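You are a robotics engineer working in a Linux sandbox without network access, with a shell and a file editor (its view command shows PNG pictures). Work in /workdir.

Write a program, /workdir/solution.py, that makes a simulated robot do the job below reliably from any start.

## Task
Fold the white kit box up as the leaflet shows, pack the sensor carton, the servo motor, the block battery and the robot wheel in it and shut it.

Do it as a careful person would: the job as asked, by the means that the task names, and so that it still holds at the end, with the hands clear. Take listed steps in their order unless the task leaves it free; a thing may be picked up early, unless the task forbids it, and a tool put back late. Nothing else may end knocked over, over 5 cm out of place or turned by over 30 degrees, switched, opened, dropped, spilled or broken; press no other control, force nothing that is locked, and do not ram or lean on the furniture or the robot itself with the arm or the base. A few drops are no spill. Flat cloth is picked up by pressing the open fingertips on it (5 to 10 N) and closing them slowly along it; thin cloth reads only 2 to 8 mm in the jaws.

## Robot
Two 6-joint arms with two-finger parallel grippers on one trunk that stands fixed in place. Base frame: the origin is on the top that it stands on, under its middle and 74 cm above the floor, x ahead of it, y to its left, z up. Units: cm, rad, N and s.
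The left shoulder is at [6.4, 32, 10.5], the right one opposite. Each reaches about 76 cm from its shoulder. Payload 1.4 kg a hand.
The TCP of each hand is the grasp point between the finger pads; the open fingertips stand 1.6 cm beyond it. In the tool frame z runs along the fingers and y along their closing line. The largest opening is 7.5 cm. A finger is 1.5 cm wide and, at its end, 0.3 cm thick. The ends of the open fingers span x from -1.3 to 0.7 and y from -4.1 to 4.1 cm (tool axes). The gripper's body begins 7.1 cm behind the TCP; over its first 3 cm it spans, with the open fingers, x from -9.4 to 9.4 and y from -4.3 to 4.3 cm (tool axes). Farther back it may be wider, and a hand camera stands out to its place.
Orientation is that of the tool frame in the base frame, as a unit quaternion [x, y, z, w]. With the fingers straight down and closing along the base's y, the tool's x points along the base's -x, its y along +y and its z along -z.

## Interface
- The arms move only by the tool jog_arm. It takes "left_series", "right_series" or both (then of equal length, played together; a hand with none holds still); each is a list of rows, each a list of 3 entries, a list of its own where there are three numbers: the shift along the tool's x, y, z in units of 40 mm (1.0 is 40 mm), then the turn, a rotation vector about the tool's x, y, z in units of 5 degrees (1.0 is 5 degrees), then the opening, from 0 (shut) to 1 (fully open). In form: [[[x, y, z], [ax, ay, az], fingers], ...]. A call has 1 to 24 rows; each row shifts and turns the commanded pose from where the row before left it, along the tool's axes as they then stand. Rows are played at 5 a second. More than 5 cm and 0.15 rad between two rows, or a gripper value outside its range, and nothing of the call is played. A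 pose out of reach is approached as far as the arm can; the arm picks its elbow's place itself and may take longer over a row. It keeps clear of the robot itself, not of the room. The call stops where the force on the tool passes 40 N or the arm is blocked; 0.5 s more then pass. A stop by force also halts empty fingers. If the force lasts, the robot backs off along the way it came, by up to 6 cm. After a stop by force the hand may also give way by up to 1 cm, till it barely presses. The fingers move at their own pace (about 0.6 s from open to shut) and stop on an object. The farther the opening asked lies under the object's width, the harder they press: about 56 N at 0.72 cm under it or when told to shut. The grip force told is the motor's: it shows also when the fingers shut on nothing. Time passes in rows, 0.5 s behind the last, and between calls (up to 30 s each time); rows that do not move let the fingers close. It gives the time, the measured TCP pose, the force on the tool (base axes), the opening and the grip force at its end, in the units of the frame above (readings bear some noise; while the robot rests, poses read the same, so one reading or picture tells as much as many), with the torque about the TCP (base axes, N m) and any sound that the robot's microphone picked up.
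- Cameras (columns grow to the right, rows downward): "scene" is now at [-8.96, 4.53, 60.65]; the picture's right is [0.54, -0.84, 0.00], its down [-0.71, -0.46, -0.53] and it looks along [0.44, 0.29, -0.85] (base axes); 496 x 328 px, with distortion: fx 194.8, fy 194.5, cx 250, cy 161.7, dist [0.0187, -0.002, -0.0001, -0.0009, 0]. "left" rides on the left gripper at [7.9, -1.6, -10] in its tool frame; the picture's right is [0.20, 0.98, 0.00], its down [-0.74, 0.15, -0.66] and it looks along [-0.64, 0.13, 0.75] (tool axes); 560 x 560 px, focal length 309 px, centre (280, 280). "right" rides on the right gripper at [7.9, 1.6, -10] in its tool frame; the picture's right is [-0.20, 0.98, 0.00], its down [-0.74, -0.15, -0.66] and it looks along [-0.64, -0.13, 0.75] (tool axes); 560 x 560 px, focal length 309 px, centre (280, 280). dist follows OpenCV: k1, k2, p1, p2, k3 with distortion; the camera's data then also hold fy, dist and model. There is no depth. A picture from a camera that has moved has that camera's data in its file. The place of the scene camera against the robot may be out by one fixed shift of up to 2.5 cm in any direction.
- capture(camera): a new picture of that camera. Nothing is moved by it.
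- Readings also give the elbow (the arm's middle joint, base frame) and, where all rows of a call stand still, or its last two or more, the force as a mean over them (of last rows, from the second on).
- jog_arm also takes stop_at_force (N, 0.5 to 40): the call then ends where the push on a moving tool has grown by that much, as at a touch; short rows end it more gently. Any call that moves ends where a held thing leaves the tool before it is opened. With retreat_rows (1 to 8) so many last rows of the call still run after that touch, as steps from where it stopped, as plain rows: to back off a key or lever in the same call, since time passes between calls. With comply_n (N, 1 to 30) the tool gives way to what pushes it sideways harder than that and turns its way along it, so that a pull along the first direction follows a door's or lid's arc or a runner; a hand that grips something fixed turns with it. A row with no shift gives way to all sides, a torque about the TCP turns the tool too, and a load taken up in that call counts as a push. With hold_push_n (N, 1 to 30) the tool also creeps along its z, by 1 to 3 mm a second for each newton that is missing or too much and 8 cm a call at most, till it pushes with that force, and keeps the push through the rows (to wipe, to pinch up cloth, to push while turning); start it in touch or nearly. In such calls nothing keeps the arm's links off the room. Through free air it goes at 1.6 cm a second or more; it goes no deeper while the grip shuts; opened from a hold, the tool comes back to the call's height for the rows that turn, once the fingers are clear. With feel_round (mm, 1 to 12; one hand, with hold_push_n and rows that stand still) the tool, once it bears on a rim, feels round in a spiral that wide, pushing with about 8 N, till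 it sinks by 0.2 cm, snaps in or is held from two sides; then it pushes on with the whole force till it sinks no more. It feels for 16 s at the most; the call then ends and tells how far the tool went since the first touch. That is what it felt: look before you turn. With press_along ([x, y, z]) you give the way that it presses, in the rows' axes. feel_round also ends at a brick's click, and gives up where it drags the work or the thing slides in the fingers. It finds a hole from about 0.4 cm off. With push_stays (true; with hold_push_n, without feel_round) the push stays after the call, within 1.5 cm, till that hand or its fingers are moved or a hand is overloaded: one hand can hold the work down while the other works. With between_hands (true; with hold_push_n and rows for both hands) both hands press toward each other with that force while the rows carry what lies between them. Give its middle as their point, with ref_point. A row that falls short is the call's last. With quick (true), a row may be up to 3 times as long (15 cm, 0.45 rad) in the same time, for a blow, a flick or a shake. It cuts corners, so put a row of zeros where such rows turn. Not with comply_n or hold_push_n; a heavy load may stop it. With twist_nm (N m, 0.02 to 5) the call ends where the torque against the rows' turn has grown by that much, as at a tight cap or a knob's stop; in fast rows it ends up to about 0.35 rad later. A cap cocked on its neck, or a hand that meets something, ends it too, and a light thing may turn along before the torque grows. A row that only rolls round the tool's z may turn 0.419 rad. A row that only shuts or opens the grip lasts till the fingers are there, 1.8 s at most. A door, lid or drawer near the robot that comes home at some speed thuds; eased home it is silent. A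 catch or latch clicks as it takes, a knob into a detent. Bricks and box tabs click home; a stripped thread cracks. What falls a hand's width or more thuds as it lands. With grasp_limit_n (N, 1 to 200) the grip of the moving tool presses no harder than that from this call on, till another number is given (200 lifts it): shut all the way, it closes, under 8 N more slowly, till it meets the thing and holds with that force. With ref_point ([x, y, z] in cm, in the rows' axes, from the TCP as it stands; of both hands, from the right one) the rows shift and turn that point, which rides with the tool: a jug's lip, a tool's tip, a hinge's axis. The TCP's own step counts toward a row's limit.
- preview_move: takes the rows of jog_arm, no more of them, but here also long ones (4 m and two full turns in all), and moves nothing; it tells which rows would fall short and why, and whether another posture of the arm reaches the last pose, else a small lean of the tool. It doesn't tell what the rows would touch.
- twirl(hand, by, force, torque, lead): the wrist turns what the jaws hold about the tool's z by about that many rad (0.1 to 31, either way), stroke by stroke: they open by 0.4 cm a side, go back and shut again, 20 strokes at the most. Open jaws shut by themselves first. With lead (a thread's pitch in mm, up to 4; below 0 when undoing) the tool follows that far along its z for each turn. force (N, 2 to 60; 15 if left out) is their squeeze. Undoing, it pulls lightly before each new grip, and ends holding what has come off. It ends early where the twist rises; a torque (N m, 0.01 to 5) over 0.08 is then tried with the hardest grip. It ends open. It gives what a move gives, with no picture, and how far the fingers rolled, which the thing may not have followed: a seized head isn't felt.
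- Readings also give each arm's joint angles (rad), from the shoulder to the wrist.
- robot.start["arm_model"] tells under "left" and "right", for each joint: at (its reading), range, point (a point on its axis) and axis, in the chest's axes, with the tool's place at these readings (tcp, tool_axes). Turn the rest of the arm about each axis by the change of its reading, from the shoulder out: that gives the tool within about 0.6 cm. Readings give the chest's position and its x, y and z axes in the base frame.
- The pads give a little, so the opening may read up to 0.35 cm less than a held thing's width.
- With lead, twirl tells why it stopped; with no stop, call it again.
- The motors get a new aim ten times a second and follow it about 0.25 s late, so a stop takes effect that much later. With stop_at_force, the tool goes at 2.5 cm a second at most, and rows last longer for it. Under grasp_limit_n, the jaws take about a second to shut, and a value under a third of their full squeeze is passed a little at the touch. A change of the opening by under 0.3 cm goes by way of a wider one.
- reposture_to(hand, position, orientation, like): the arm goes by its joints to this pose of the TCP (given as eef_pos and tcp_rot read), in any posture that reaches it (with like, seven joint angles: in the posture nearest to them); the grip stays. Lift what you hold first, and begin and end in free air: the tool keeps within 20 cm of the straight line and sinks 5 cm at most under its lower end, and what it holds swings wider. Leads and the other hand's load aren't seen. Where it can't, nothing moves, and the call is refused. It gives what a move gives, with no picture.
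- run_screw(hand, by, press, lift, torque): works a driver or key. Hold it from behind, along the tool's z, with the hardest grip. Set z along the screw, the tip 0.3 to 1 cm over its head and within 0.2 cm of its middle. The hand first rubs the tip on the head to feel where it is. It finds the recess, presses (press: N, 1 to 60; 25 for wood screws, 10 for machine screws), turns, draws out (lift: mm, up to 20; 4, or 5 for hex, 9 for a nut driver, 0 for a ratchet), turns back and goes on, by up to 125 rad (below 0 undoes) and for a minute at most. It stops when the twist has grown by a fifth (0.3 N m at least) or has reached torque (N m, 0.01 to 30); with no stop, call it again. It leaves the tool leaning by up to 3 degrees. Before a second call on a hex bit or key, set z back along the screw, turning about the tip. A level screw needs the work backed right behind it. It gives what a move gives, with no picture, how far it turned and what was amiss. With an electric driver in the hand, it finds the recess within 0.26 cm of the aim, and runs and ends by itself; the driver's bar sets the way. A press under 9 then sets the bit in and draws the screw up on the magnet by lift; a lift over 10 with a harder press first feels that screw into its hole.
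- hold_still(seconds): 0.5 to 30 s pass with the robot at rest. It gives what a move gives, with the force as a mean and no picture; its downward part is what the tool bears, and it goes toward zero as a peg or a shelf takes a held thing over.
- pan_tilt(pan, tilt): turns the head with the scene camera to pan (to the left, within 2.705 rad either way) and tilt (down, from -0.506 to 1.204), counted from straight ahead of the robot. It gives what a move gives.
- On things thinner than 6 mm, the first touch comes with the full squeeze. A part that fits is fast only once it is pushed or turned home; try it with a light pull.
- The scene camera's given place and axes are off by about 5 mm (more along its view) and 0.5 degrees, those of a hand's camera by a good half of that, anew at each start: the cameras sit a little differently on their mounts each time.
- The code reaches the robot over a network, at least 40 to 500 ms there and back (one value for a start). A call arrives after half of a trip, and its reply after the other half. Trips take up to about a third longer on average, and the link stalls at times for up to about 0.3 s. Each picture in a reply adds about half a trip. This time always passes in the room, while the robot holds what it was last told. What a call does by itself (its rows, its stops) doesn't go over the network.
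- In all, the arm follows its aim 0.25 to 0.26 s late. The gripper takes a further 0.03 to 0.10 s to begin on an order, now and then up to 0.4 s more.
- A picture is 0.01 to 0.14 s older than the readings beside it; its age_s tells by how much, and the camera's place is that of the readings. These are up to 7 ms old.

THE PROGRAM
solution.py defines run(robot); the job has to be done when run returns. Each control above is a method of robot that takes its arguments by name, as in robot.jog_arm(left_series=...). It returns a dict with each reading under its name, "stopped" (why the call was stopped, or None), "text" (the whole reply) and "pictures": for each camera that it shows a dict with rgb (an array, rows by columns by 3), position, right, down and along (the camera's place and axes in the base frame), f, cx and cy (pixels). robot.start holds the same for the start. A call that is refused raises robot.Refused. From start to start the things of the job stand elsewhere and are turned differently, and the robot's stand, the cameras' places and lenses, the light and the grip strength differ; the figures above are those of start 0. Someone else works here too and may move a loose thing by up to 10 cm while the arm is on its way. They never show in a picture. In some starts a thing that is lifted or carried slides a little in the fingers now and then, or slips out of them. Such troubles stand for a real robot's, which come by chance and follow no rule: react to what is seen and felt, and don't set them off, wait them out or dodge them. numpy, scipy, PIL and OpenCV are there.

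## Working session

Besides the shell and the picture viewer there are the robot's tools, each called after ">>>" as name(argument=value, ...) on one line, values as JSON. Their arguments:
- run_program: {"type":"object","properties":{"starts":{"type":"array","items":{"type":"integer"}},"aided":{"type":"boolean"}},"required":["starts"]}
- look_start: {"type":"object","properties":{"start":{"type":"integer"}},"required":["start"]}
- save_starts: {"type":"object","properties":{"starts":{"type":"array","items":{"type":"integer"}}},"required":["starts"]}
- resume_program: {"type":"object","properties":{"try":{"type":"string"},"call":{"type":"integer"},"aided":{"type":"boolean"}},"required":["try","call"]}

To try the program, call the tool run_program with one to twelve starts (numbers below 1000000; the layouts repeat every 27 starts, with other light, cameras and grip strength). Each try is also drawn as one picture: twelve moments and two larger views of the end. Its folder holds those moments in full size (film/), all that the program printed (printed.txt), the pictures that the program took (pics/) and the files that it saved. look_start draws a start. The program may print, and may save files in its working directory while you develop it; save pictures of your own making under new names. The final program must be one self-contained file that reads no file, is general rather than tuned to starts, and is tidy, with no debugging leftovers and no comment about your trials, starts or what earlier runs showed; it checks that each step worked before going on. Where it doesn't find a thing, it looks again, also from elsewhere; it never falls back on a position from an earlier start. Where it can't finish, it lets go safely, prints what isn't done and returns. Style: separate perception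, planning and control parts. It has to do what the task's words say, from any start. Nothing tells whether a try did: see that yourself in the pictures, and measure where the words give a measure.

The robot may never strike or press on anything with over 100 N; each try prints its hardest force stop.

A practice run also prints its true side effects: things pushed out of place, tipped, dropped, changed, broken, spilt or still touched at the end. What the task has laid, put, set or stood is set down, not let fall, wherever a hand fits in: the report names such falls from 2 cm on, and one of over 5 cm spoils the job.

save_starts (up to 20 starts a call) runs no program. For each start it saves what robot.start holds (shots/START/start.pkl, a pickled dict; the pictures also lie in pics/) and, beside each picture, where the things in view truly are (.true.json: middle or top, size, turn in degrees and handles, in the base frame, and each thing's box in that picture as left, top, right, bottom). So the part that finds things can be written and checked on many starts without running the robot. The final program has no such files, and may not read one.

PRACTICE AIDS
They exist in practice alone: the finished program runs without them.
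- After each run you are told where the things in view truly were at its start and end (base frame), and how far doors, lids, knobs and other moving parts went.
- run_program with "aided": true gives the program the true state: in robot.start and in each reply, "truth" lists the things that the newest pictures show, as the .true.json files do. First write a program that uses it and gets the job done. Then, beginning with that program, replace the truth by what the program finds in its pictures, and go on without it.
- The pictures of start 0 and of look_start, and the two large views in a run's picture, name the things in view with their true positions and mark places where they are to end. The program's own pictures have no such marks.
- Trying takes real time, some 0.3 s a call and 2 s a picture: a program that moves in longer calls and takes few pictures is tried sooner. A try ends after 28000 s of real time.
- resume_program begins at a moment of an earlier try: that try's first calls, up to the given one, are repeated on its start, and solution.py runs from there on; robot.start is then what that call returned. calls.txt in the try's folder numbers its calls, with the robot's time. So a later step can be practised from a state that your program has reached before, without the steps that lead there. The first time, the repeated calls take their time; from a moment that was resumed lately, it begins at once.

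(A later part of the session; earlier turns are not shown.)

```bash
cd /workdir; cp -r src /tmp/src_ctx11a; cat tools/ed.py; cat src/b_track.py
```

```text
def sub(path, old, new, count=1):
    s = open(path).read(); assert old in s, (path, old[:60]); open(path, 'w').write(s.replace(old, new, count))
def cut(path, start, end, new):
    s = open(path).read(); a = s.index(start); b = s.index(end, a) if end else len(s); open(path, 'w').write(s[:a] + new + s[b:])


# ======================================================================================================
# Perception
# ======================================================================================================

class View:
    """A picture with its camera."""

    def __init__(self, picture):
        self.rgb = np.asarray(picture['rgb'])
        self.position = np.array(picture['position'], float)
        self.axes = Rotation.from_matrix(np.column_stack([picture[k] for k in ('right', 'down', 'along')])).as_matrix()
        self.focal = np.array([picture['f'], picture.get('fy', picture['f'])])
        self.centre = np.array([picture['cx'], picture['cy']])
        self.radial = np.array(picture.get('dist', [0, 0]), float)[:2]
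        self.size = np.array(self.rgb.shape[1::-1])
        self.hidden = np.zeros(self.rgb.shape[:2], np.uint8)

    @classmethod
    def planned(cls, hand, p, R):
        """What a hand's camera would take with the TCP at this pose."""
        right, down, along = (R @ CAMERA_AXES[hand]).T
        return cls(dict(rgb=np.empty((560, 560, 0)), position=p + R @ CAMERA_PLACE[hand], right=right, down=down, along=along, f=309, cx=280, cy=280))

    def pixels(self, local):
        """Where points given in the camera's axes show."""
        xy = local[..., :2] / np.maximum(local[..., 2:], 0.5)
        r2 = np.minimum((xy ** 2).sum(-1, keepdims=True), 4)
        return xy * (1 + self.radial[0] * r2 + self.radial[1] * r2 ** 2) * self.focal + self.centre

    def project(self, points):
        return self.pixels((points - self.position) @ self.axes)

    def hide(self, points):
        """Marks the convex hull of these points as hidden by the robot."""
        if ((points - self.position) @ self.axes[:, 2]).min() > 0.5:
            hull = cv2.convexHull(np.clip(self.project(points), -5000, 5000).astype(np.int32))
            cv2.fillConvexPoly(self.hidden, hull, 1)
            cv2.polylines(self.hidden, [hull], True, 1, int(self.size[0] / 40))

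    def hide_balls(self, centres, radii):
        local = (centres - self.position) @ self.axes
        for pixel, (x, y, z), radius in zip(self.pixels(local), local, radii):
            if z > 1 and np.hypot(x, y) < 1.6 * z + radius:
                size = (radius + 0.7) * self.focal[0] * np.sqrt(x * x + y * y + z * z) / z ** 2
                cv2.circle(self.hidden, tuple(int(c) for c in pixel), int(size), 1, -1)

    def sees(self, pixels):
        inside = ((pixels > 3) & (pixels < self.size - 4)).all(-1)
        i = np.clip(pixels, 0, self.size - 1).astype(int)
        return inside & (self.hidden[i[..., 1], i[..., 0]] == 0)


def sample(image, pixels):
    return map_coordinates(image, [pixels[..., 1], pixels[..., 0]], order=1, mode='nearest')


def edge_samples(spacing=0.35):
    """Points along all cut edges of the flat blank: panel index, place, and outward direction."""
    rows = []
    for i, panel in enumerate(PANELS.values()):
        for a, b, normal in panel.cuts:
            n = int(np.linalg.norm(b - a) / spacing)
            rows += [(i, *(a + (b - a) * (k + 0.5) / n), CARD / 2, *normal, 0) for k in range(n)]
    rows = np.array(rows)
    return rows[:, 0].astype(int), rows[:, 1:4], rows[:, 4:]


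EDGE_PANEL, EDGE_POINT, EDGE_OUTWARD = edge_samples()


def covered(points, eye, placed):
    """Which points of the box frame lie behind a panel, seen from the eye."""
    result = np.zeros(len(points), bool)
    for name, (R, t) in placed.items():
        panel, start, end = PANELS[name], (eye - t) @ R, (points - t) @ R
        ray = end - start
        for height in (0, CARD):
            share = (height - start[2]) / np.where(abs(ray[:, 2]) < 1e-9, 1e-9, ray[:, 2])
            hit = start[:2] + share[:, None] * ray[:, :2]
            within = (hit @ panel.normals.T - (panel.outline * panel.normals).sum(1) < 0.05).all(1)
            result |= within & (share > 0) & ((1 - share) * np.linalg.norm(ray, axis=1) > 0.15) & \
                ((abs(end[:, 2] - CARD / 2) > CARD / 2 + 0.01) | (height == CARD * (start[2] > 0)))
    return result


class Edges:
    """The cut edges of the box as a camera at this pose in the box frame should show them."""

    def __init__(self, view, eye, axes, angles):
        placed = fold(angles)
        R = np.array([placed[name][0] for name in PANELS])[EDGE_PANEL]
        t = np.array([placed[name][1] for name in PANELS])[EDGE_PANEL]
        middle = np.einsum('nij,nj->ni', R, EDGE_POINT) + t
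        outward = np.einsum('nij,nj->ni', R, EDGE_OUTWARD)
        toward = unit(eye - middle)
        facing = (toward * R[:, :, 2]).sum(1)
        points = middle + R[:, :, 2] * np.sign(facing)[:, None] * CARD / 2
        local = (points - eye) @ axes
        pixels = view.pixels(local)
        along = unit(view.pixels(local + 0.05 * np.cross(R[:, :, 2], outward) @ axes) - pixels)
        normals = along @ [[0, 1], [-1, 0]]
        normals *= np.sign(((view.pixels(local + 0.05 * outward @ axes) - pixels) * normals).sum(1))[:, None]
        cut_shows = (toward * outward).sum(1) > 0.15
        keep = view.sees(pixels) & (local[:, 2] > 4) & ((abs(facing) > 0.12) | cut_shows) & ~covered(points, eye, placed)
        self.placed, self.view, self.axes = placed, view, axes
        self.panel, self.points, self.local = EDGE_PANEL[keep], points[keep], local[keep]
        self.pixels, self.normals = pixels[keep], normals[keep]
        self.darkens = (cut_shows | ((R[:, 2, 2] > 0.95) & (middle[:, 2] < 1)))[keep]

    def shift(self, motion):
        """How the edges move in the picture as their points move like this in the box frame."""
        return (self.view.pixels(self.local + 1e-3 * motion @ self.axes) - self.pixels) / 1e-3

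    def shifts(self, eye, hinges):
        """Picture motion for a shift and a turn of the camera and for each of these hinges."""
        motions = [-np.broadcast_to(a, self.points.shape) for a in (X, Y, Z)]
        motions += [np.cross(self.points - eye, a) for a in (X, Y, Z)]
        for name in hinges:
            R, t = self.placed[name]
            moved = np.isin(self.panel, CARRIED[name])[:, None]
            motions.append(moved * np.cross(R @ PANELS[name].axis, self.points - R @ PANELS[name].pivot - t) * np.pi / 180)
        return np.stack([self.shift(m) for m in motions], -1)


def carried_by(name):
    return [list(PANELS).index(name)] + [i for k, p in PANELS.items() if p.parent == name for i in carried_by(k)]


CARRIED = {name: carried_by(name) for name in HINGES}


class EdgeFit:
    """Fits the camera's pose in the box frame and some hinge angles to the card's edges in a picture."""

    def __init__(self, view, eye, axes, angles, hinges, covariance):
        self.view, self.eye, self.axes, self.angles, self.hinges = view, eye, axes, angles, hinges
        self.prior, self.prior_weight = covariance, np.linalg.inv(covariance)
        self.image = np.log(view.rgb[..., 2].astype(np.float32) + 25)
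        self.sharp = cv2.GaussianBlur(self.image, (0, 0), 0.8)
        self.rng = np.random.default_rng(0)

    def state(self, x):
        angles = {**self.angles, **{name: self.angles.get(name, 0) + a for name, a in zip(self.hinges, x[6:])}}
        return self.eye + x[:3], from_rotvec(x[3:6]) @ self.axes, angles

    def edges(self, x):
        eye, axes, angles = self.state(x)
        edges = Edges(self.view, eye, axes, angles)
        return edges, edges.shifts(eye, self.hinges)

    def search(self, x, covariance, blur, count, keep):
        """The best few of many random guesses, judged on a blurred picture."""
        edges, shifts = self.edges(x)
        pick = self.rng.permutation(len(edges.pixels))[:160]
        soft = cv2.GaussianBlur(self.image, (0, 0), blur)
        slope = np.dstack([cv2.Sobel(soft, cv2.CV_32F, 1, 0), cv2.Sobel(soft, cv2.CV_32F, 0, 1)]) * blur / 8
        slope[self.view.hidden > 0] = 0
        slope[[0, -1]], slope[:, [0, -1]] = 0, 0
        steps = self.rng.standard_normal((count, len(x))) @ np.linalg.cholesky(covariance).T
        steps[0] = 0
        moved = edges.pixels[pick] + (steps @ shifts[pick].reshape(-1, len(x)).T).reshape(count, -1, 2)
        i = np.clip(moved + 0.5, 0, self.view.size - 1).astype(int)
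        fall = -(slope[i[..., 1], i[..., 0]] * edges.normals[pick]).sum(-1)
        score = np.tanh(np.where(edges.darkens[pick], fall, abs(fall) / 2) / 0.05).sum(1)
        score -= 0.3 * (((x + steps) @ self.prior_weight) * (x + steps)).sum(1)
        chosen = []
        for k in np.argsort(-score)[:200]:
            if len(chosen) < keep and all(np.linalg.norm(moved[k] - moved[j], axis=1).mean() > 2 * blur for j in chosen):
                chosen.append(k)
        return x + steps[chosen]

    def refine(self, x, reaches):
        """Draws each edge to the nearest step in the picture, in ever shorter reaches."""
        for reach in reaches:
            edges, shifts = self.edges(x)
            offsets = np.arange(-reach - 1, reach + 1.01, 0.5)
            values = sample(self.sharp, edges.pixels[:, None] + edges.normals[:, None] * offsets[:, None])
            fall = values[:, :-2] - values[:, 2:]
            fall = np.where(edges.darkens[:, None], fall, abs(fall))
            best = (np.minimum(fall, 0.12 + fall / 8) * np.exp(-0.5 * (offsets[1:-1] / reach) ** 2))[:, 1:-1].argmax(1) + 1
            before, peak, after = (fall[np.arange(len(best)), best + k] for k in (-1, 0, 1))
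            found = offsets[best + 1] + 0.25 * np.clip((after - before) / (2 * peak - before - after + 1e-6), -2, 2)
            strength = np.clip((peak - 0.015) / 0.03, 0, 1)
            J = np.einsum('ni,nik->nk', edges.normals, shifts)
            step = np.zeros(len(x))
            for _ in range(5):
                weight = strength / (1 + ((found - J @ step) / (0.3 * reach)) ** 2) / max(1.5, reach / 3) ** 2
                information = J.T @ (J * weight[:, None]) + self.prior_weight
                step = np.linalg.solve(information, J.T @ (weight * found) - self.prior_weight @ x)
            x = x + step
        matched = (abs(found - J @ step) < 1.0) & (strength > 0.5)
        return dict(x=x, covariance=np.linalg.inv(information), edges=edges, matched=matched,
                    score=matched.sum() - 0.5 * (~matched & edges.darkens).sum() - x @ self.prior_weight @ x)

    def solve(self):
        x = np.zeros(len(self.prior))
        edges, shifts = self.edges(x)
        if len(edges.pixels) < 20:
            return None
        spread = np.sqrt(np.einsum('nik,kl,nil->n', shifts, self.prior, shifts).mean())
        starts, covariance = [x], self.prior * 1.5
        for blur, count in ((6, 8000), (3, 3000)):
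            if spread > blur:
                starts = [y for start in starts for y in self.search(start, covariance, blur, count, 5 if len(starts) == 1 else 1)]
                J = shifts.reshape(-1, len(x))
                covariance = np.linalg.inv(self.prior_weight + 3 * J.T @ J / len(J) / (2 * blur) ** 2)
        fits = [self.refine(start, (8, 6, 4, 3, 2)) for start in starts if len(self.edges(start)[0].pixels) >= 20]
        return max(fits, key=lambda fit: fit['score'], default=None)


class Estimate:
    """A Kalman filter over the errors of both arms and the pose of the box on the table.

    Each arm has 18 errors: its joints' zeros, the seat of its hand and the seat of its base.
    """

    ARM_SPREAD = np.r_[[0.012] * 3, [0.04] * 3, [0.25] * 3, [0.02] * 3, [0.3] * 3, [0.01] * 3]
    PICTURE_SPREAD = np.r_[[0.07] * 3, [0.003] * 3]
    SLOT = {'left': slice(0, 18), 'right': slice(18, 36), 'box': slice(36, 39)}

    def __init__(self):
        self.x = np.zeros(39)
        self.covariance = np.diag(np.r_[self.ARM_SPREAD, self.ARM_SPREAD, 1, 1, 1] ** 2)
        self.camera_seat = {hand: np.zeros(3) for hand in HANDS}
        self.angles = {name: 0.0 for name in HINGES}
        self.angle_spread = {name: 0.0 for name in HINGES}

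    @property
    def origin(self):
        return np.array([*self.x[36:38], 0])

    @property
    def heading(self):
        return turn(Z, self.x[38])

    def place_box(self, pose, shift, twist):
        self.x[36:] = pose
        self.covariance[36:], self.covariance[:, 36:] = 0, 0
        self.box_may_have_moved(shift, twist)

    def box_may_have_moved(self, shift, twist):
        self.covariance[36:, 36:] += np.diag([shift, shift, twist]) ** 2

    def expect(self, name, angle, spread):
        self.angles[name], self.angle_spread[name] = angle, spread

    @staticmethod
    def sensitivity(hand, q, at):
        points, _, _, R = arm_chain(hand, q)
        seat = np.block([[R, -skew(at - points[-1]) @ R], [0 * R, R]])
        base = np.block([[np.eye(3), -skew(at - shoulder(hand) * [1, 1, 0])], [0 * R, np.eye(3)]])
        return np.hstack([jacobian(hand, q, at), seat, base])

    def true_pose(self, hand, q):
        """Where the TCP truly is when the joints read q."""
        x = self.x[self.SLOT[hand]]
        points, _, _, R = arm_chain(hand, q + x[:6])
        wrist, R, lean = points[-1] + R @ x[6:9], R @ from_rotvec(x[9:12]), from_rotvec(x[15:])
        foot = shoulder(hand) * [1, 1, 0]
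        return foot + x[12:15] + lean @ (wrist + R @ (WRIST_TO_TCP - self.camera_seat[hand]) - foot), lean @ R

    def joints_for(self, hand, p, R):
        """The joint readings at which the TCP truly has this pose."""
        x = self.x[self.SLOT[hand]]
        foot, lean = shoulder(hand) * [1, 1, 0], from_rotvec(x[15:])
        wrist = foot + (p - R @ (WRIST_TO_TCP - self.camera_seat[hand]) - foot - x[12:15]) @ lean
        R = lean.T @ R @ from_rotvec(x[9:12]).T
        return inverse(hand, wrist + R @ (WRIST_TO_TCP - x[6:9]), R)[0] - x[:6]

    def correct(self, view, hand, q):
        """Moves the camera of a hand's picture to where it truly is."""
        (p, R), (true_p, true_R) = forward(hand, q), self.true_pose(hand, q)
        view.position = true_p + true_R @ ((view.position - p) @ R + self.camera_seat[hand])
        view.axes = true_R @ R.T @ view.axes

    def observation(self, hand, q, position):
        """How the state moves a hand camera against the box, in the box's axes."""
        H = np.zeros((6, 39))
        H[:, self.SLOT[hand]] = self.sensitivity(hand, q, position)
        H[:2, 36:38], H[:3, 38], H[5, 38] = -np.eye(2), np.cross(position - self.origin, Z), -1
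        return np.kron(np.eye(2), self.heading.T) @ H

    def prior(self, view, hand, q):
        """The hinges that may have turned, and how unsure they and the camera's pose against the box are."""
        H = self.observation(hand, q, view.position)
        hinges = [name for name in HINGES if self.angle_spread[name] > 0]
        prior = np.diag(np.r_[self.PICTURE_SPREAD, [self.angle_spread[name] for name in hinges]] ** 2)
        prior[:6, :6] += H @ self.covariance @ H.T
        return H, hinges, prior

    def doubt_after(self, view, hand, q, wanted):
        """How unsure the wanted hinges would be after this view, and how many points of edges it would show."""
        _, hinges, prior = self.prior(view, hand, q)
        eye = (view.position - self.origin) @ self.heading
        edges = Edges(view, eye, self.heading.T @ view.axes, self.angles)
        J = np.einsum('ni,nik->nk', edges.normals, edges.shifts(eye, hinges)) * np.where(edges.darkens, 0.3, 0.1)[:, None]
        spread = np.sqrt(np.diag(np.linalg.inv(J.T @ J + np.linalg.inv(prior))))[6:]
        return sum(spread[hinges.index(name)] for name in wanted), edges.darkens.sum()

    def fit_box(self, view, hand, q):
        """Fits the box in a corrected picture and, if it matches, takes in what that tells."""
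        H, hinges, prior = self.prior(view, hand, q)
        fitter = EdgeFit(view, (view.position - self.origin) @ self.heading, self.heading.T @ view.axes,
                         self.angles, hinges, prior)
        fit = self.last_fit = fitter.solve()
        if fit is None or fit['matched'].sum() < 40 or fit['matched'][fit['edges'].darkens].mean() < 0.6:
            return False
        gain = self.covariance @ H.T @ np.linalg.inv(prior[:6, :6])
        self.x = self.x + gain @ fit['x'][:6]
        self.covariance = self.covariance - gain @ (prior - fit['covariance'])[:6, :6] @ gain.T
        self.angles = fitter.state(fit['x'])[2]
        for name, variance in zip(hinges, np.diag(fit['covariance'])[6:]):
            self.angle_spread[name] = max(np.sqrt(variance), 0.7)
        return True


def hide_own_hand(view, p, R, opening):
    for finger in (1, -1):
        for a, b in zip(FINGER_SECTIONS, FINGER_SECTIONS[1:]):
            corners = [(x, finger * (opening / 2 + y), z) for z, back, thick in (a, b) for x in (FINGER_FRONT, back) for y in (0, thick)]
            view.hide(p + np.array(corners) @ R.T)
    view.hide(p + np.array(list(itertools.product((-9.4, 0.9), (-5.2, 5.2), (-6.3, -12)))) @ R.T)


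# The ends of the open fingers as their outlines show them to the hand's camera, in the tool frame.
OUTLINED_TIPS = np.array([[0.56, -3.96, 1.55], [0.56, 3.96, 1.55]])


def fingertip_pixel(grey, near):
    """The end of the dark finger that points up the picture near this pixel, or None."""
    left, top = (near - [26, 26]).astype(int)
    window = cv2.resize(grey[top:top + 60, left:left + 52], None, fx=4, fy=4, interpolation=cv2.INTER_LINEAR)
    dark, bright = np.percentile(window, 6), np.median(window[:100])
    labels = cv2.connectedComponents((window < (dark + bright) / 2).astype(np.uint8))[1]
    rows, columns = np.nonzero(labels == np.bincount(labels[-1], minlength=2)[1:].argmax() + 1)
    if bright - dark < 35 or len(rows) < 1500 or not 20 < rows.min() < 190:
        return None
    end = np.sort(rows)[20]
    return np.array([left + (columns[(rows > end + 6) & (rows < end + 24)].mean() + 0.5) / 4, top + (end + 0.5) / 4]) - 0.5


def camera_seat_error(grey, view, p, R):
    """How far the hand's camera sits from its stated place, in the tool's axes, judged by the open fingers."""
    tips = p + OUTLINED_TIPS @ R.T
    stated = view.project(tips)
    seen = [fingertip_pixel(grey, pixel) for pixel in stated]
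    if any(pixel is None for pixel in seen):
        return None
    motions = [np.broadcast_to(-a, tips.shape) for a in R.T] + [np.cross(tips - view.position, view.axes[:, 2])]
    J = np.column_stack([(view.project(tips + 1e-3 * m) - stated).ravel() / 1e-3 for m in motions])
    weights = np.diag(1 / np.array([0.3, 0.3, 0.3, 0.006]) ** 2)
    return np.linalg.solve(J.T @ J / 0.25 + weights, J.T @ (np.array(seen) - stated).ravel() / 0.25)[:3]
```

```bash
cd /workdir; python3 - <<'E'
import sys; sys.path.insert(0,'tools')
from ed import *
p='src/c_plan.py'
sub(p,"MAST_RADIUS = 4.2","MAST_RADIUS, FOOT_RADIUS = 6.4, 7.5")
sub(p,"return centres, np.r_[balls[:, 3], 3.8, 4.4, 4.4, [3.8] * 10]","return centres, np.r_[balls[:, 3], 3.8, 4.4, 4.4, [3.8] * 4, 6.2, [3.8] * 5]")
cut(p,"def body_clearance","def mutual_clearance",'''def body_clearance(hand, centres, radii):
    """Room toward the mast, the arm's own upper arm and the feet of both arms."""
    own = len(radii) - 11
    hand_balls, upper_arm = (centres[..., :own, :], radii[:own]), (centres[..., -4:, :], np.array([4, 4.5, 5.5, 7]))
    feet = [np.hypot(np.linalg.norm(centres[..., :own, :2] - shoulder(arm)[:2], axis=-1), np.maximum(centres[..., :own, 2] - top, 0)) - size
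            for arm, top, size in ((hand, 8, FOOT_RADIUS - 1.5), (OTHER[hand], 12, FOOT_RADIUS))]
    return np.min([(np.linalg.norm(centres[..., :2], axis=-1) - MAST_RADIUS - np.minimum(radii, 4.4)).min(-1),
                   mutual_clearance(hand_balls, upper_arm), (np.minimum(*feet) - radii[:own]).min(-1)], 0)


''')
E
python3 - <<'E'
import sys; sys.path.insert(0,'/workdir/tools')
from selfcol import *
import glob,os
for run in sorted(os.path.basename(d) for d in glob.glob('/workdir/runs/041_*')):
    log,_=load(run); bad=[];ok=[]
    for i,rows,msg,r,k,meas in cmd_paths(log):
        for h in HANDS:
            if h+'_series' not in k: continue
            j=int(re.search(r'row (\d+)',msg[h])[1])-1 if h in msg else len(rows)-1
            if h in msg and (j==0 or 'meet' not in msg[h]): continue
            a=arm_balls(h,*rows[j][h]); b=arm_balls(OTHER[h],*rows[j][OTHER[h]])
            v=(float(mutual_clearance(a,b)),float(body_clearance(h,*a)))
            (bad if h in msg else ok).append(v)
    ok=np.array(ok); print(run,'refused',np.round(bad,1).tolist()[:9],'ok rows under margins',((ok[:,0]<1.3).sum(),(ok[:,1]<.3).sum()),len(ok),ok.min(0))
E
```

```text
041_start10 refused [] ok rows under margins (np.int64(1), np.int64(19)) 517 [ 0.8 -1.1]
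041_start12 refused [[-1.9, 0.5], [-0.7, 11.6]] ok rows under margins (np.int64(39), np.int64(30)) 299 [-1.06 -0.94]
041_start22 refused [[0.0, -1.8], [-0.2, -1.7], [-0.3, -1.6], [0.2, -1.2], [0.0, -1.6]] ok rows under margins (np.int64(6), np.int64(7)) 70 [-0.25 -1.52]
041_start23 refused [] ok rows under margins (np.int64(4), np.int64(7)) 621 [ 0.82 -0.96]
041_start3 refused [[1.8, -1.5], [1.9, -1.3], [1.9, -1.3], [2.2, -1.3], [2.1, -1.2], [1.0, 2.5], [-0.5, 1.3], [-0.7, 1.0]] ok rows under margins (np.int64(1), np.int64(47)) 251 [ 0.57 -1.45]
041_start4 refused [[-0.7, 4.3], [-0.6, 4.2], [-1.4, 0.9], [-1.0, 15.1], [-0.7, 2.9]] ok rows under margins (np.int64(17), np.int64(6)) 419 [-0.79 -0.71]
041_start5 refused [] ok rows under margins (np.int64(28), np.int64(49)) 702 [-0.68 -1.66]
041_start6 refused [[0.4, -0.7], [0.7, -0.8], [0.7, -0.9], [0.7, -0.8], [0.7, -0.7], [0.7, -0.8], [0.7, -0.8], [0.7, -0.7], [0.7, -0.8]] ok rows under margins (np.int64(1), np.int64(13)) 435 [ 1.27 -0.15]
```

```bash
cd /workdir; python3 - <<'E'
import sys; sys.path.insert(0,'/workdir/tools')
from selfcol import *
import glob,os
for run in sorted(os.path.basename(d) for d in glob.glob('/workdir/runs/041_*')):
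    log,_=load(run); bad=[];ok=[]
    for i,rows,msg,r,k,meas in cmd_paths(log):
        for h in HANDS:
            if h+'_series' not in k: continue
            j=int(re.search(r'row (\d+)',msg[h])[1])-1 if h in msg else len(rows)-1
            if h in msg and (j==0 or 'body' not in msg[h]): continue
            c,rad=arm_balls(h,*rows[j][h]); own=len(rad)-11
            m=(np.linalg.norm(c[:,:2],axis=1)-MAST_RADIUS-np.minimum(rad,4.4)); f=np.hypot(np.linalg.norm(c[:own,:2]-shoulder(OTHER[h])[:2],axis=1),np.maximum(c[:own,2]-12,0))-7.5-rad[:own]
            (bad if h in msg else ok).append((m.min(),f.min(),m.argmin(),f.argmin(),*c[m.argmin()],*c[f.argmin()]))
    ok=np.array(ok); print(run,'\n refused',*np.round(bad,1)[:3],'\n okmast',ok[ok[:,0].argmin()].round(1),'\n okfoot',ok[ok[:,1].argmin()].round(1))
E
```

```text
041_start10 
 refused 
 okmast [ -1.1   6.9  35.   31.    9.1   0.8  31.6  10.8 -15.7  22.1] 
 okfoot [ -0.7   1.9  36.   31.    9.    3.   28.4  11.5 -19.   16.7]
041_start12 
 refused 
 okmast [ -0.9   2.8  36.   31.    8.9   2.7  29.8  11.1 -19.   19.2] 
 okfoot [ -0.2   1.4  36.   30.   10.   -0.1  29.1   4.6 -18.8   9.6]
041_start22 
 refused [ -0.2  -1.7  37.   31.    9.7   2.2  25.6  13.5 -25.8  16.2] [ -0.3  -1.6  37.   12.    9.4   3.1  27.3  11.9 -25.7   9.2] [ -0.2  -1.2  37.   12.    9.6   2.7  26.5  11.9 -24.9   6.9] 
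 okmast [ -0.7  -0.9  37.   13.    9.3   1.9  27.4   9.8 -23.8  15.5] 
 okfoot [ -0.5  -1.5  37.   13.    9.3   2.8  28.1  10.  -24.1  14.3]
041_start23 
 refused 
 okmast [-1.  25.5 13.  13.   5.5 -4.2 15.8  5.5 -4.2 15.8] 
 okfoot [  1.4   1.8  37.   31.   11.5   1.6  25.3  16.8 -25.6  18. ]
041_start3 
 refused 
 okmast [-1.3 11.1 21.  20.   5.4 -4.6 10.7  7.4 -9.5 12.6] 
 okfoot [  0.3  -1.5  36.   13.   10.1   2.9  28.2  11.4 -24.7  10.2]
041_start4 
 refused 
 okmast [ -0.7   7.5  35.    1.    9.4   1.3  36.8  14.5 -17.3  14.9] 
 okfoot [  0.7   0.1  37.   31.   10.3   3.7  25.5  14.5 -22.5  10.7]
041_start5 
 refused 
 okmast [ -1.7   8.1  35.   31.    8.5   0.8  33.1   9.9 -15.8  24.6] 
 okfoot [ -0.8   0.8  36.   31.    9.4  -0.1  28.3  12.  -22.4  19.3]
041_start6 
 refused [ -0.1  -0.7  37.   31.    9.8   2.7  26.4  13.7 -25.6  17.8] [  0.   -0.8  37.   20.    9.7   3.1  27.2  12.7 -24.4  11.2] [  0.   -0.9  37.   20.    9.7   3.1  27.2  12.6 -24.4  11.2] 
 okmast [  0.1   0.3  37.   12.    9.8   3.   28.5  11.9 -23.8  15.7] 
 okfoot [  0.1  -0.1  37.   12.    9.8   3.1  28.3  12.  -23.9  14.3]
```

```bash
cd /workdir; python3 - <<'E'
import sys; sys.path.insert(0,'tools')
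from ed import *
p='src/c_plan.py'
sub(p,"MAST_RADIUS, FOOT_RADIUS = 6.4, 7.5","MAST_RADIUS, FOOT_RADIUS = 4.5, 7.5")
E
cat tools/brief.py; python3 tools/brief.py 041_start6 1000 1800 | cut -c1-230; grep -n "pack" -A14 runs/041_start5/out.txt | cut -c1-200 | head -70
```

```text
import sys,re
# usage: brief.py run [t0 t1]  -> one line per task
L=open('/workdir/runs/%s/out.txt'%sys.argv[1]).read().split('\n'); t0,t1=(map(float,sys.argv[2:4]) if len(sys.argv)>2 else (0,1e9)); t=0; out=[]
for l in L:
    m=re.search(r' t(\d+) ',l+' '); t=int(m[1]) if m else t
    if not t0<=t<=t1: continue
    l=re.sub(r"\('(\w)[\w ]*?(\w)?', (-?)1\)",lambda m:m[0].replace("('",'').replace("', -1)",'-').replace("', 1)",'+'),l)
    if l.startswith('=='): out.append(re.sub(r' box .*','',l[3:]).strip()+':'); continue
    if not out: out.append('')
    if l.startswith(('steer','touch','held','  look','seat','gripped','top')): 
        if l.startswith('  look') and 'False' in l: out[-1]+=' LOOKFAIL'
        continue
    if l.startswith('ready'): out[-1]+=' '+(re.search(r'\[.*?\]',l)[0]); continue
    if l.startswith(('BLOCKED','STOP','  !','goal')): out[-1]+=' <'+re.sub(r'stopped in|the | hand|out of reach, approached as far as the arm can','',l.strip())[:110]+'>'; continue
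    a=' '.join(re.findall(r'\S+=-?\d+',l)); 
    if l.startswith(('lifted','bent','left','shut','slid','eased','rocked','taken','down','pressed','lowered')):
        out[-1]+=' |'+l[:2]+' '+a
        if l.startswith(('shut','taken','rocked')): out[-1]+=' '+re.search(r'w\S+',l[7:])[0]
        if l.startswith('slid') and 'box' in l: out[-1]+=l[l.index('box')+3:]
print('\n'.join(out))
 |le 
LidLift back wall t1000: [2.4 r -1 -40 -55] |be  LOOKFAIL |le 
LidLift back wall t1018: [2.4 r -1 -40 -55] |be  |le 
LidLift back wall t1036: [2.4 r -1 -40 -55] |be  |le 
LidLift back wall t1054: [2.4 r -1 -40 -55] |be  |le  <STOP Failed('back wall does not stay folded') [('guard', 2119), ('fold_stage', 1921)]>
238:== pack servo motor
239-ready   t1601 [-0.2 l 0 -15 90] LID=4 box [26.1, -18.5, 0.2] -41.0 t0
240-taken   t1604 [-22.  -15.8   0.4] F[ 0. -4.  5.] w4.06 
241-BLOCKED no free way for the left arm t1605 
242-STOP Blocked('no free way for the left arm') [('guard', 2119), ('attempt', 1910), ('survey', 1642), ('go_to', 1688)]
243:== pack servo motor
244-ready   t1614 [-0.2 l 0 -15 90] 
245-taken   t1617 [-22.3 -16.6   0.4] F[ 0. -4.  5.] w4.10 
246-BLOCKED no free way for the left arm t1618 
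247-STOP Blocked('no free way for the left arm') [('guard', 2119), ('attempt', 1910), ('survey', 1642), ('go_to', 1688)]
248:== pack servo motor
249-ready   t1627 [-0.2 l 0 -15 90] 
250-taken   t1629 [-22.7 -17.    0.4] F[ 0. -4.  6.] w4.07 
251-BLOCKED no free way for the left arm t1631 
252-STOP Blocked('no free way for the left arm') [('guard', 2119), ('attempt', 1910), ('survey', 1642), ('go_to', 1688)]
253:== pack servo motor
254-ready   t1639 [-0.2 l 0 -15 90] 
255-taken   t1642 [-22.9 -17.5   0.4] F[ 0. -5.  6.] w4.03 
256-BLOCKED no free way for the left arm t1643 
257-STOP Blocked('no free way for the left arm') [('guard', 2119), ('attempt', 1910), ('survey', 1642), ('go_to', 1688)]
258:== pack robot wheel
259-ready   t1658 [0.3 r 60 -30 120] 
260-taken   t1661 [-25.7 -26.    0.9] F[ 0. -0. -2.] w4.64 
261-BLOCKED no free way for the right arm t1663 
262-STOP Blocked('no free way for the right arm') [('guard', 2119), ('attempt', 1910), ('survey', 1642), ('go_to', 1688)]
263:== pack robot wheel
264-ready   t1674 [0.5 r 120 -30 60] 
265-taken   t1676 [-24.7 -25.2   0.9] F[-1. -1. -2.] w4.61 
266-BLOCKED no free way for the right arm t1678 
267-STOP Blocked('no free way for the right arm') [('guard', 2119), ('attempt', 1910), ('survey', 1642), ('go_to', 1688)]
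268:== pack robot wheel
269-ready   t1687 [0.2 r 120 -30 60] 
270-taken   t1690 [-25.3 -25.1   0.9] F[-0. -0. -1.] w4.61 
271-BLOCKED no free way for the right arm t1692 
272-STOP Blocked('no free way for the right arm') [('guard', 2119), ('attempt', 1910), ('survey', 1642), ('go_to', 1688)]
273:== pack robot wheel
274-ready   t1702 [0.5 r 120 -30 60] 
275-taken   t1705 [-25.3 -24.6   0.9] F[-0. -0. -1.] w4.61 
276-BLOCKED no free way for the right arm t1706 
277-STOP Blocked('no free way for the right arm') [('guard', 2119), ('attempt', 1910), ('survey', 1642), ('go_to', 1688)]
278:== pack sensor carton
279-BLOCKED no free way for the right arm t1706 
280-  look l False None LID16~1(4)
281:== pack sensor carton
282-BLOCKED no free way for the right arm t1706 
283-  look l False None 
284:== pack sensor carton
285-BLOCKED no free way for the right arm t1706 
286-  look l False None 
287:== pack sensor carton
288-BLOCKED no free way for the right arm t1706 
289-  look l False None 
290:== pack block battery
291-ready   t1718 [0.6 r 90 -15 90] 
292-taken   t1720 [-19.  -24.2   0.7] F[-0. -1. -2.] w4.54 
293-BLOCKED no free way for the right arm t1722 
294-STOP Blocked('no free way for the right arm') [('guard', 2119), ('attempt', 1910), ('survey', 1642), ('go_to', 1688)]
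295:== pack block battery
296-ready   t1731 [1.0 r 90 -15 90] 
297-taken   t1733 [-19.3 -23.8   0.7] F[-0. -0. -2.] w4.55 
298-BLOCKED no free way for the right arm t1735 
299-STOP Blocked('no free way for the right arm') [('guard', 2119), ('attempt', 1910), ('survey', 1642), ('go_to', 1688)]
300:== pack block battery
301-ready   t1744 [1.0 r 90 -15 90] 
302-taken   t1746 [-19.1 -23.3   0.7] F[-0. -1. -1.] w4.57 
303-BLOCKED no free way for the right arm t1748 
304-STOP Blocked('no free way for the right arm') [('guard', 2119), ('attempt', 1910), ('survey', 1642), ('go_to', 1688)]
305:== pack block battery
306-ready   t1757 [1.0 r 90 -15 90] 
307-taken   t1760 [-19.7 -22.9   0.7] F[-0. -1. -2.] w4.54 
```

```bash
cd /workdir; python3 - <<'E'
import sys; sys.path.insert(0,'tools')
from ed import *
p='src/a_geometry.py'
sub(p,"UPPER_ARM, FOREARM, WRIST =","PARKED = np.array([-0.1, -0.1, 1.6, 1.2, 1.57, 0])\nUPPER_ARM, FOREARM, WRIST =")
cut(p,"PARTS = {'servo motor'","\n\n\n@functools.lru_cache","""PARTS = {'sensor carton': ((5.4, 3.6, 1.8), (2.0, -3.2)), 'servo motor': ((5.4, 4.1, 2.0), (-2.8, -3.2)),
         'block battery': ((4.6, 2.6, 1.7), (2.3, 3.2)), 'robot wheel': ((4.8, 4.8, 1.8), (-2.5, 3.2))}""")
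p='src/c_plan.py'
sub(p,"class Solid:","""PARKED_BALLS = {hand: arm_balls(hand, PARKED, FULL_OPENING) for hand in HANDS}
ARMS_APART = 1.3


class Solid:""")
sub(p,"    return centres, np.r_[balls[:, 3], 3.8, 4.4, 4.4, [3.8] * 4, 6.2, [3.8] * 5]\n\n\nPARKED","    return centres, np.r_[balls[:, 3], 3.8, 4.4, 4.4, [3.8] * 4, 6.2, [3.8] * 5]\n\n\nPARKED")
p='src/c_zplanner.py'
sub(p,"self.estimate, self.room, self.rng = estimate, room, np.random.default_rng(0)","""self.estimate, self.room, self.rng = estimate, room, np.random.default_rng(0)
        self.misgivings = collections.Counter()

    def distrust(self, task, hand, option, amount):
        \"\"\"Makes a way that has not worked less likely to be chosen again.\"\"\"
        self.misgivings[type(task), task.name, hand, str(option)] += amount""")
sub(p,"""                    if safety > self.LEAST:
                        found.append((safety - cost, hand, option, (np.vstack(centres[:, ::2]), radii)))""",
"""                    balls = np.vstack(centres[:, ::2]), radii
                    if safety > self.LEAST and (task.hold_on or mutual_clearance(balls, PARKED_BALLS[OTHER[hand]]).min() > ARMS_APART):
                        found.append((safety - cost - self.misgivings[type(task), task.name, hand, str(option)], hand, option, balls))""")
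sub(p,"""        gaps, centres, radii = self.space(hand, q[:, ok], 0.0, raised_panels(task.states, LID_PARTS if on_wall else PANELS), 0)""",
"""        gaps, centres, radii = self.space(hand, q[:, ok], 0.0, raised_panels(task.states, task.hold_clears), 0)""")
sub(p,"centres[:, order, BLADE_BALLS:-4], 1), np.tile(radii[BLADE_BALLS:-4], 2)","centres[:, order, BLADE_BALLS:-1], 1), np.tile(radii[BLADE_BALLS:-1], 2)")
sub(p,"swept = centres[:, BLADE_BALLS:-4].reshape(-1, 3), np.tile(radii[BLADE_BALLS:-4], len(centres))","swept = centres[:, BLADE_BALLS:-1].reshape(-1, 3), np.tile(radii[BLADE_BALLS:-1], len(centres))")
sub(p,"hopeful[coarse > 1.3], max(1, (coarse > 1.3).sum() // 30))","hopeful[coarse > ARMS_APART], max(1, (coarse > ARMS_APART).sum() // 30))")
sub(p,"sizes), swept) - 1.3","sizes), swept) - ARMS_APART")
sub(p,"""                       self.room.box_clearance(centres, radii, panels).min())
            gap =""","""                       self.room.box_clearance(centres, radii, panels).min(),
                       mutual_clearance((centres, radii), PARKED_BALLS[OTHER[hand]]).min() - ARMS_APART)
            gap =""")
p='src/c_shapes.py'
sub(p,"    slack, dwell, sequel = 0.0, 0, None","    hold_clears, slack, dwell, sequel = tuple(PANELS), 0.0, 0, None")
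sub(p,"    hold_on, hold_force = ('wall top',), 26","    hold_on, hold_force, hold_clears = ('wall top',), 26, WALLS + BACK_EARS")
sub(p,"    hold_on = WALLS\n","    hold_on, hold_clears = WALLS, LID_PARTS\n")
sub(p,"""    if hold.place[2] > 1:
        return [light.shifted(1.5 * Z + 4 * np.sign(hold.place[1]) * Y), light.shifted(Z), light, hold]""",
"""    if hold.place[2] > 1:
        height = 1.5 if abs(hold.place[1]) > HALF_WIDTH - 0.1 else 3.2
        over = light.shifted(height * Z)
        return [over.shifted(4 * np.sign(hold.place[1]) * Y), over, light.shifted(Z), light, hold]""")
sub(p,"options = [(abs(v) / 8 + (across / 35) ** 2","options = [(abs(v) / 3 + (across / 35) ** 2")
sub(p,"for v in (-6.5, -5, -3.5, 3.5, 5, 6.5)]","for v in (-6.2, -5, -3.5, 3.5, 5, 6.2)]")
p='src/d_control.py'
sub(p,"        self.goal = dict(self.aim)\n","        self.goal, self.trail = dict(self.aim), {hand: [q] for hand, q in self.aim.items()}\n")
sub(p,"            self.goal[hand] = q\n","            self.goal[hand] = q\n            self.trail[hand].append(q)\n")
sub(p,"        self.goal[hand] = waypoints[-1]\n","        self.goal[hand], self.trail[hand] = waypoints[-1], [self.goal[hand], *waypoints]\n")
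sub(p,"    def settle(self","""    def retrace(self, hand):
        \"\"\"Goes back along the way that the arm has come since it was last in free air.\"\"\"
        trail = self.trail[hand]
        way = trail[np.linalg.norm(np.array(trail) - self.joints(hand), axis=1).argmin()::-1]
        self.travel(hand, way[:-2] + way[-2:][:1], self.opening[hand])

    def settle(self""")
sub(p,"            if stopped or short:\n","            if slipped:\n                self.carrying.clear()\n            if stopped or short:\n")
p='src/e_job.py'
sub(p,"PARKED = np.array([-0.1, -0.1, 1.6, 1.2, 1.57, 0])\n\n\n","")
sub(p,"        width, margin = (FULL_OPENING, 3) if hand in self.arms.carrying else (max(opening, self.arms.width(hand)), 2)\n",
"""        width, margin = max(opening, self.arms.width(hand)), 2
        if hand in self.arms.carrying:
            width, margin, opening = FULL_OPENING, 2.6, self.arms.opening[hand]
""")
sub(p,"""                except Blocked:
                    continue
""","""                except Blocked:
                    with contextlib.suppress(Blocked):
                        self.arms.retrace(hand)
""")
sub('src/a_geometry.py',"import copy\n","import contextlib\nimport copy\n")
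sub(p,"""        if q is not None:
            self.go_to(hand, q, 0.0)
""","""        if q is not None:
            with contextlib.suppress(Blocked):
                self.go_to(hand, q, 0.0)
""")
sub(p,"""        self.choice = worth, hand, option
        if hold is None:""","""        self.choice, self.task = (worth, hand, option), task
        self.planner.distrust(task, hand, option, 0.1)
        if hold is None:""")
sub(p,"better, (hover, above, last, press) =","better, (hover, over, above, last, press) =")
sub(p,"self.glide(other, [above])","self.glide(other, [over, above])")
sub(p,"""            self.withdraw()
            self.survey(self.choice[1])""","""            self.planner.distrust(self.task, *self.choice[1:], 0.8)
            self.withdraw()
            for hand, (part, option) in list(self.arms.carrying.items()):
                self.put_back(hand, part, option)
            self.survey(self.choice[1])""")
cut(p,"    def pack(self, name):","    def at_part",'''    def pack(self, name):
        """Takes a part up and sets it down in the box, or first moves the box to where that can be done."""
        part = self.parts[name]
        others = [other for other in self.parts.values() if other is not part]
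        tasks = [Pack(self.angles, part, hand, self.planner.grips(hand, part, others)) for hand in HANDS]
        (worth, choice), task = max(((self.planner.choose(task), task) for task in tasks), key=lambda pair: (pair[0][0], len(pair[1].options)))
        if choice is None:
            return self.make_room([task])
        hand, option = choice[:2]
        self.choice, self.task = (worth, hand, option), task
        self.let_go(hand)
        self.park(OTHER[hand])
        self.take(hand, part, option)
        approach, down, leave = task.legs(*option)
        self.fly(hand, approach[0])
        self.look(hand)
        self.glide(hand, approach)
        self.arms.settle(hand)
        self.follow(hand, down)
        self.note('down', hand)
        self.arms.carrying.clear()
        self.follow(hand, leave[:-1] + between(*leave[-2:], 1.5), 200)
        del self.parts[name]

    def take(self, hand, part, option):
        self.fly(hand, from_above(self.at_part(part, option), 9))
        part = self.parts[part.name] = self.see_part(hand, part)
        grip = self.at_part(part, option)
        self.glide(hand, [from_above(grip, 5), grip.shifted(2.2 * Z)])
        self.arms.settle(hand)
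        self.glide(hand, [grip], 0.7)
        self.note('ready', hand)
        shut = grip.but(opening=part.across(option[0]) - 1.2)
        self.follow(hand, [shut] * 3, 25)
        self.note('taken', hand)
        if abs(self.arms.width(hand) + 0.1 - part.across(option[0])) > 0.5:
            raise Blocked(f'the {part.name} is not between the fingers')
        self.arms.carrying[hand] = part, option
        self.glide(hand, [from_above(shut, Pack.HEIGHT)])

    def put_back(self, hand, part, option):
        free = self.at_part(part, option)
        shut = free.but(opening=self.arms.opening[hand])
        self.fly(hand, from_above(shut, Pack.HEIGHT))
        self.glide(hand, [shut.shifted(Z), shut], 1)
        self.arms.carrying.clear()
        self.follow(hand, [free] * 3 + between(free, from_above(free, 9), 1.5), 200)

''')
p='dev/harness.py'
sub(p,"if k not in ('robot', 'estimate', 'reading')","if k not in ('robot', 'estimate', 'reading', 'carrying')")
E
cat tools/resume.py; grep -n "holds\|on_wall" src/c_zplanner.py
```

```text
# usage: resume.py RUNDIR MARK[@CALL] -> patches solution.py with the state at that mark (or at a later call, replaying the rows)
import sys,pickle,glob,numpy as np
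d=glob.glob(f'/workdir/runs/{sys.argv[1]}*')[0]; name,_,call=sys.argv[2].partition('@'); S=pickle.load(open(d+'/states.pkl','rb')); log=pickle.load(open(d+'/log.pkl','rb'))
total=len(open(d+'/calls.txt').read().strip().split('\n')); n=len(log)-1
k,st=S[name]
if call:
    exec(open('/workdir/src/a_geometry.py').read()); k2=int(call)-(total-n); st=pickle.loads(st); A=st['arms']
    for nm,kw,out in log[k+1:k2+1]:
        for h in HANDS:
            if h+'_series' in kw:
                p,R=forward(h,A['aim'][h])
                for s,w,o in kw[h+'_series']: p=p+R@np.array(s)*4; R=R@from_rotvec(np.radians(5)*np.array(w)); A['opening'][h]=o*7.5
                A['aim'][h]=inverse(h,p,R)[0]; A['goal'][h]=inverse(h,np.array(out[h+'_eef_pos']),Rotation.from_quat(out[h+'_tcp_rot']).as_matrix())[0]
    later=[l for l in S['looks'] if l[0]>k2]; st['E']=pickle.loads(later[0][2]); st['holding']={}
    k,st=k2,pickle.dumps(st)
s=open('/workdir/solution.py').read().replace('RESUME = None','RESUME = %r'%st.hex(),1)
open('/workdir/solution.py','w').write(s); print('try',d.split('/')[-1],'call',total-n+k)
4:    """Chooses the hand and the way to do a fold, and where the other hand holds the box down meanwhile."""
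54:    def holds(self, hand, task):
57:        tcp, on_wall = places - np.einsum('nij,nj->ni', axes, points), places[0, 2] > 1
59:        margin = np.minimum(margin, self.reach(hand, tcp + (1.5 if on_wall else 6) * Z, axes, 0 * Z)[1])
70:        best, holds = (-np.inf, None), {}
72:            if OTHER[hand] not in holds:
73:                holds[OTHER[hand]] = self.holds(OTHER[hand], task)
74:            value, places, axes, points, (held, sizes) = holds[OTHER[hand]]
```

```bash
cd /workdir; cat > exp/p1.py <<'E'
SIM=dict(box=(26,-16,-41),angles={'right side':88,'left side':88,'right front ear':90,'left front ear':90,'right back ear':88,'left back ear':88,'front wall':90,'wall top':90,'inner wall':90,'right lid wing':100,'left lid wing':100,'lid flap':100,'back wall':46},catch=True)
def main(d):
    import sys; sys.stdout=sys.stdout if d.sim else open('out.txt','w',1)
    import traceback
    def guard(f,*a):
        try: f(*a); return True
        except Exception as e:
            print('STOP',repr(e)[:150],[(f.name,f.lineno) for f in traceback.extract_tb(e.__traceback__)][-4:]); return False
    def scan(pans):
        for pan in [] if d.sim else pans:
            r=d.robot.pan_tilt(pan=pan,tilt=1.05)
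            if 'scene' not in r.get('pictures',{}): d.robot.capture(camera='scene')
    d.room.table_edges=np.array([[-1,0,41.]])
    for h in HANDS: d.park(h)
    scan((.6,-.5))
    if d.sim: d.parts={n:Part(n,[*p,0.4],np.radians(y)) for n,p,y in (('sensor carton',(29.9,18.9),-109),('servo motor',(21.8,22.3),-118),('block battery',(25.2,30.4),-107),('robot wheel',(33.1,27.1),-113))}
    else: d.parts={n:_truth_part(d,n) for n in PARTS}
    for n in list(d.parts):
        for _ in range(3):
            if n in d.parts: print('== pack',n); guard(d.attempt,d.pack,n)
        if not d.sim:
            d.survey(d.choice[1]); t=d.things().get(n)
            if t: print('   in box', ((np.array(t['centre'])-d.E.origin)@d.E.heading).round(2), t['yaw']-np.degrees(d.E.x[38]), t.get('tilt'))
    d.mark('packed'); scan((-.3,)); d.STEP=4
    task=LidShut(d.angles,'lid'); guard(d.attempt,d.make_room,[task]); d.mark('room')
    guard(d.attempt,d.perform,LidShut(d.angles,'lid')); d.mark('shut')
    for h in HANDS: guard(d.park,h)
    d.arms.wait(20); scan((-.3,)); d.note('end'); guard(d.survey,'left')
E
time python3 mim/go.py exp/p1.py 2>&1 | cut -c1-200 | tail -50
```

```text
== pack servo motor
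ready   t49 [-0.1 l 0 -15 90] 
taken   t51 [-26.2 -28.3   0.8] F[ 0.  1. -4.] w2.90 
BLOCKED the servo motor is not between the fingers t51 
== pack servo motor
ready   t63 [-0.1 l 180 -15 270] 
taken   t64 [-26.1 -28.3   0.8] F[-1.  0. -4.] w2.90 
BLOCKED the servo motor is not between the fingers t64 
== pack servo motor
ready   t78 [-0.9 l 180 -15 270] 
taken   t79 [-26.1 -28.3   0.8] F[-1.  0. -4.] w2.90 
BLOCKED the servo motor is not between the fingers t79 
== pack block battery
ready   t89 [0.0 l 180 -30 270] 
taken   t91 [-34.5 -31.    0.8] F[-2. -1. -4.] w1.40 
BLOCKED the block battery is not between the fingers t91 
== pack block battery
ready   t106 [-0.8 l 180 -30 270] 
taken   t107 [-34.5 -31.    0.8] F[-2. -0. -4.] w1.40 
BLOCKED the block battery is not between the fingers t107 
== pack block battery
ready   t118 [-1.6 l 180 -30 270] 
taken   t119 [-34.5 -31.    0.8] F[-2. -1. -4.] w1.40 
BLOCKED the block battery is not between the fingers t119 
== pack robot wheel
ready   t132 [-0.2 l 150 -30 300] 
taken   t134 [-37.2 -22.9   0.8] F[-2.  1. -4.] w3.60 
BLOCKED the robot wheel is not between the fingers t134 
== pack robot wheel
ready   t146 [-0.2 l 30 -30 60] 
taken   t147 [-37.2 -23.    0.8] F[ 0.  1. -2.] w3.60 
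BLOCKED the robot wheel is not between the fingers t147 
== pack robot wheel
ready   t160 [-0.2 l 60 -30 30] 
taken   t161 [-37.2 -23.    0.8] F[-0.  1. -2.] w3.60 
BLOCKED the robot wheel is not between the fingers t161 
ready   t180 [1.1 l 45 0 30 -18] hold [4.2  8.15] lean 43 BW=44
step    t181 [-14.5   1.3  11.3] F[ 1. -0.  0.] w-0.12 BW=57 LID=2
step    t183 [-11.2   1.4  12.2] F[ 1.  1. -0.] w-0.12 BW=70 LID=4
step    t184 [-8.   1.6 12.4] F[ 2.  1. -1.] w-0.12 BW=83 LID=6
step    t185 [-5.5  1.7 12.3] F[ 3.  1. -3.] w-0.12 BW=90 LID=13 be+=90 be-=90
step    t187 [-3.9  1.7 11.7] F[ 3.  1. -3.] w-0.12 LID=26
step    t188 [-2.2  1.7 10.7] F[ 4.  1. -4.] w-0.12 LID=41
step    t189 [-1.8  1.7 10.3] F[ 4.  1. -4.] w-0.12 LID=45
bent    t189 [-1.8  1.7 10.3] F[ 4.  1. -4.] w-0.12 
alone   t195 [-0.9  1.4  9.6] F[ 1.  0. -1.] w-0.12 BW=47 LID=18 box [14.6  1.4 -0. ] [-0. -0. 16.]
lowered t197 [ 2.7 -0.3  4.8] F[ 1.  1. -2.] w-0.12 BW=43 box [18.4  1.9 -0. ] [ 0.  0. 17.] HITS {('left rail', 'lid flap'): 2.6}
pressed t199 [ 1.6 -1.8  1.9] F[ 1.  0. -3.] w-0.12 BW=41 box [21.3  2.5  1.3] [-9.  6. 18.] HITS {('left rail', 'lid flap'): 2.5, ('left cam', 'lid flap'): 0.5}
left    t202 [-27.6   0.6  14.7] F[-1. -0.  1.] w-0.12 LID=17 HITS {('left rail', 'lid flap'): 0.3, ('left cam', 'lid flap'): 0.4}
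end     t206 
real	0m51.896s
user	0m49.095s
sys	0m0.404s
```

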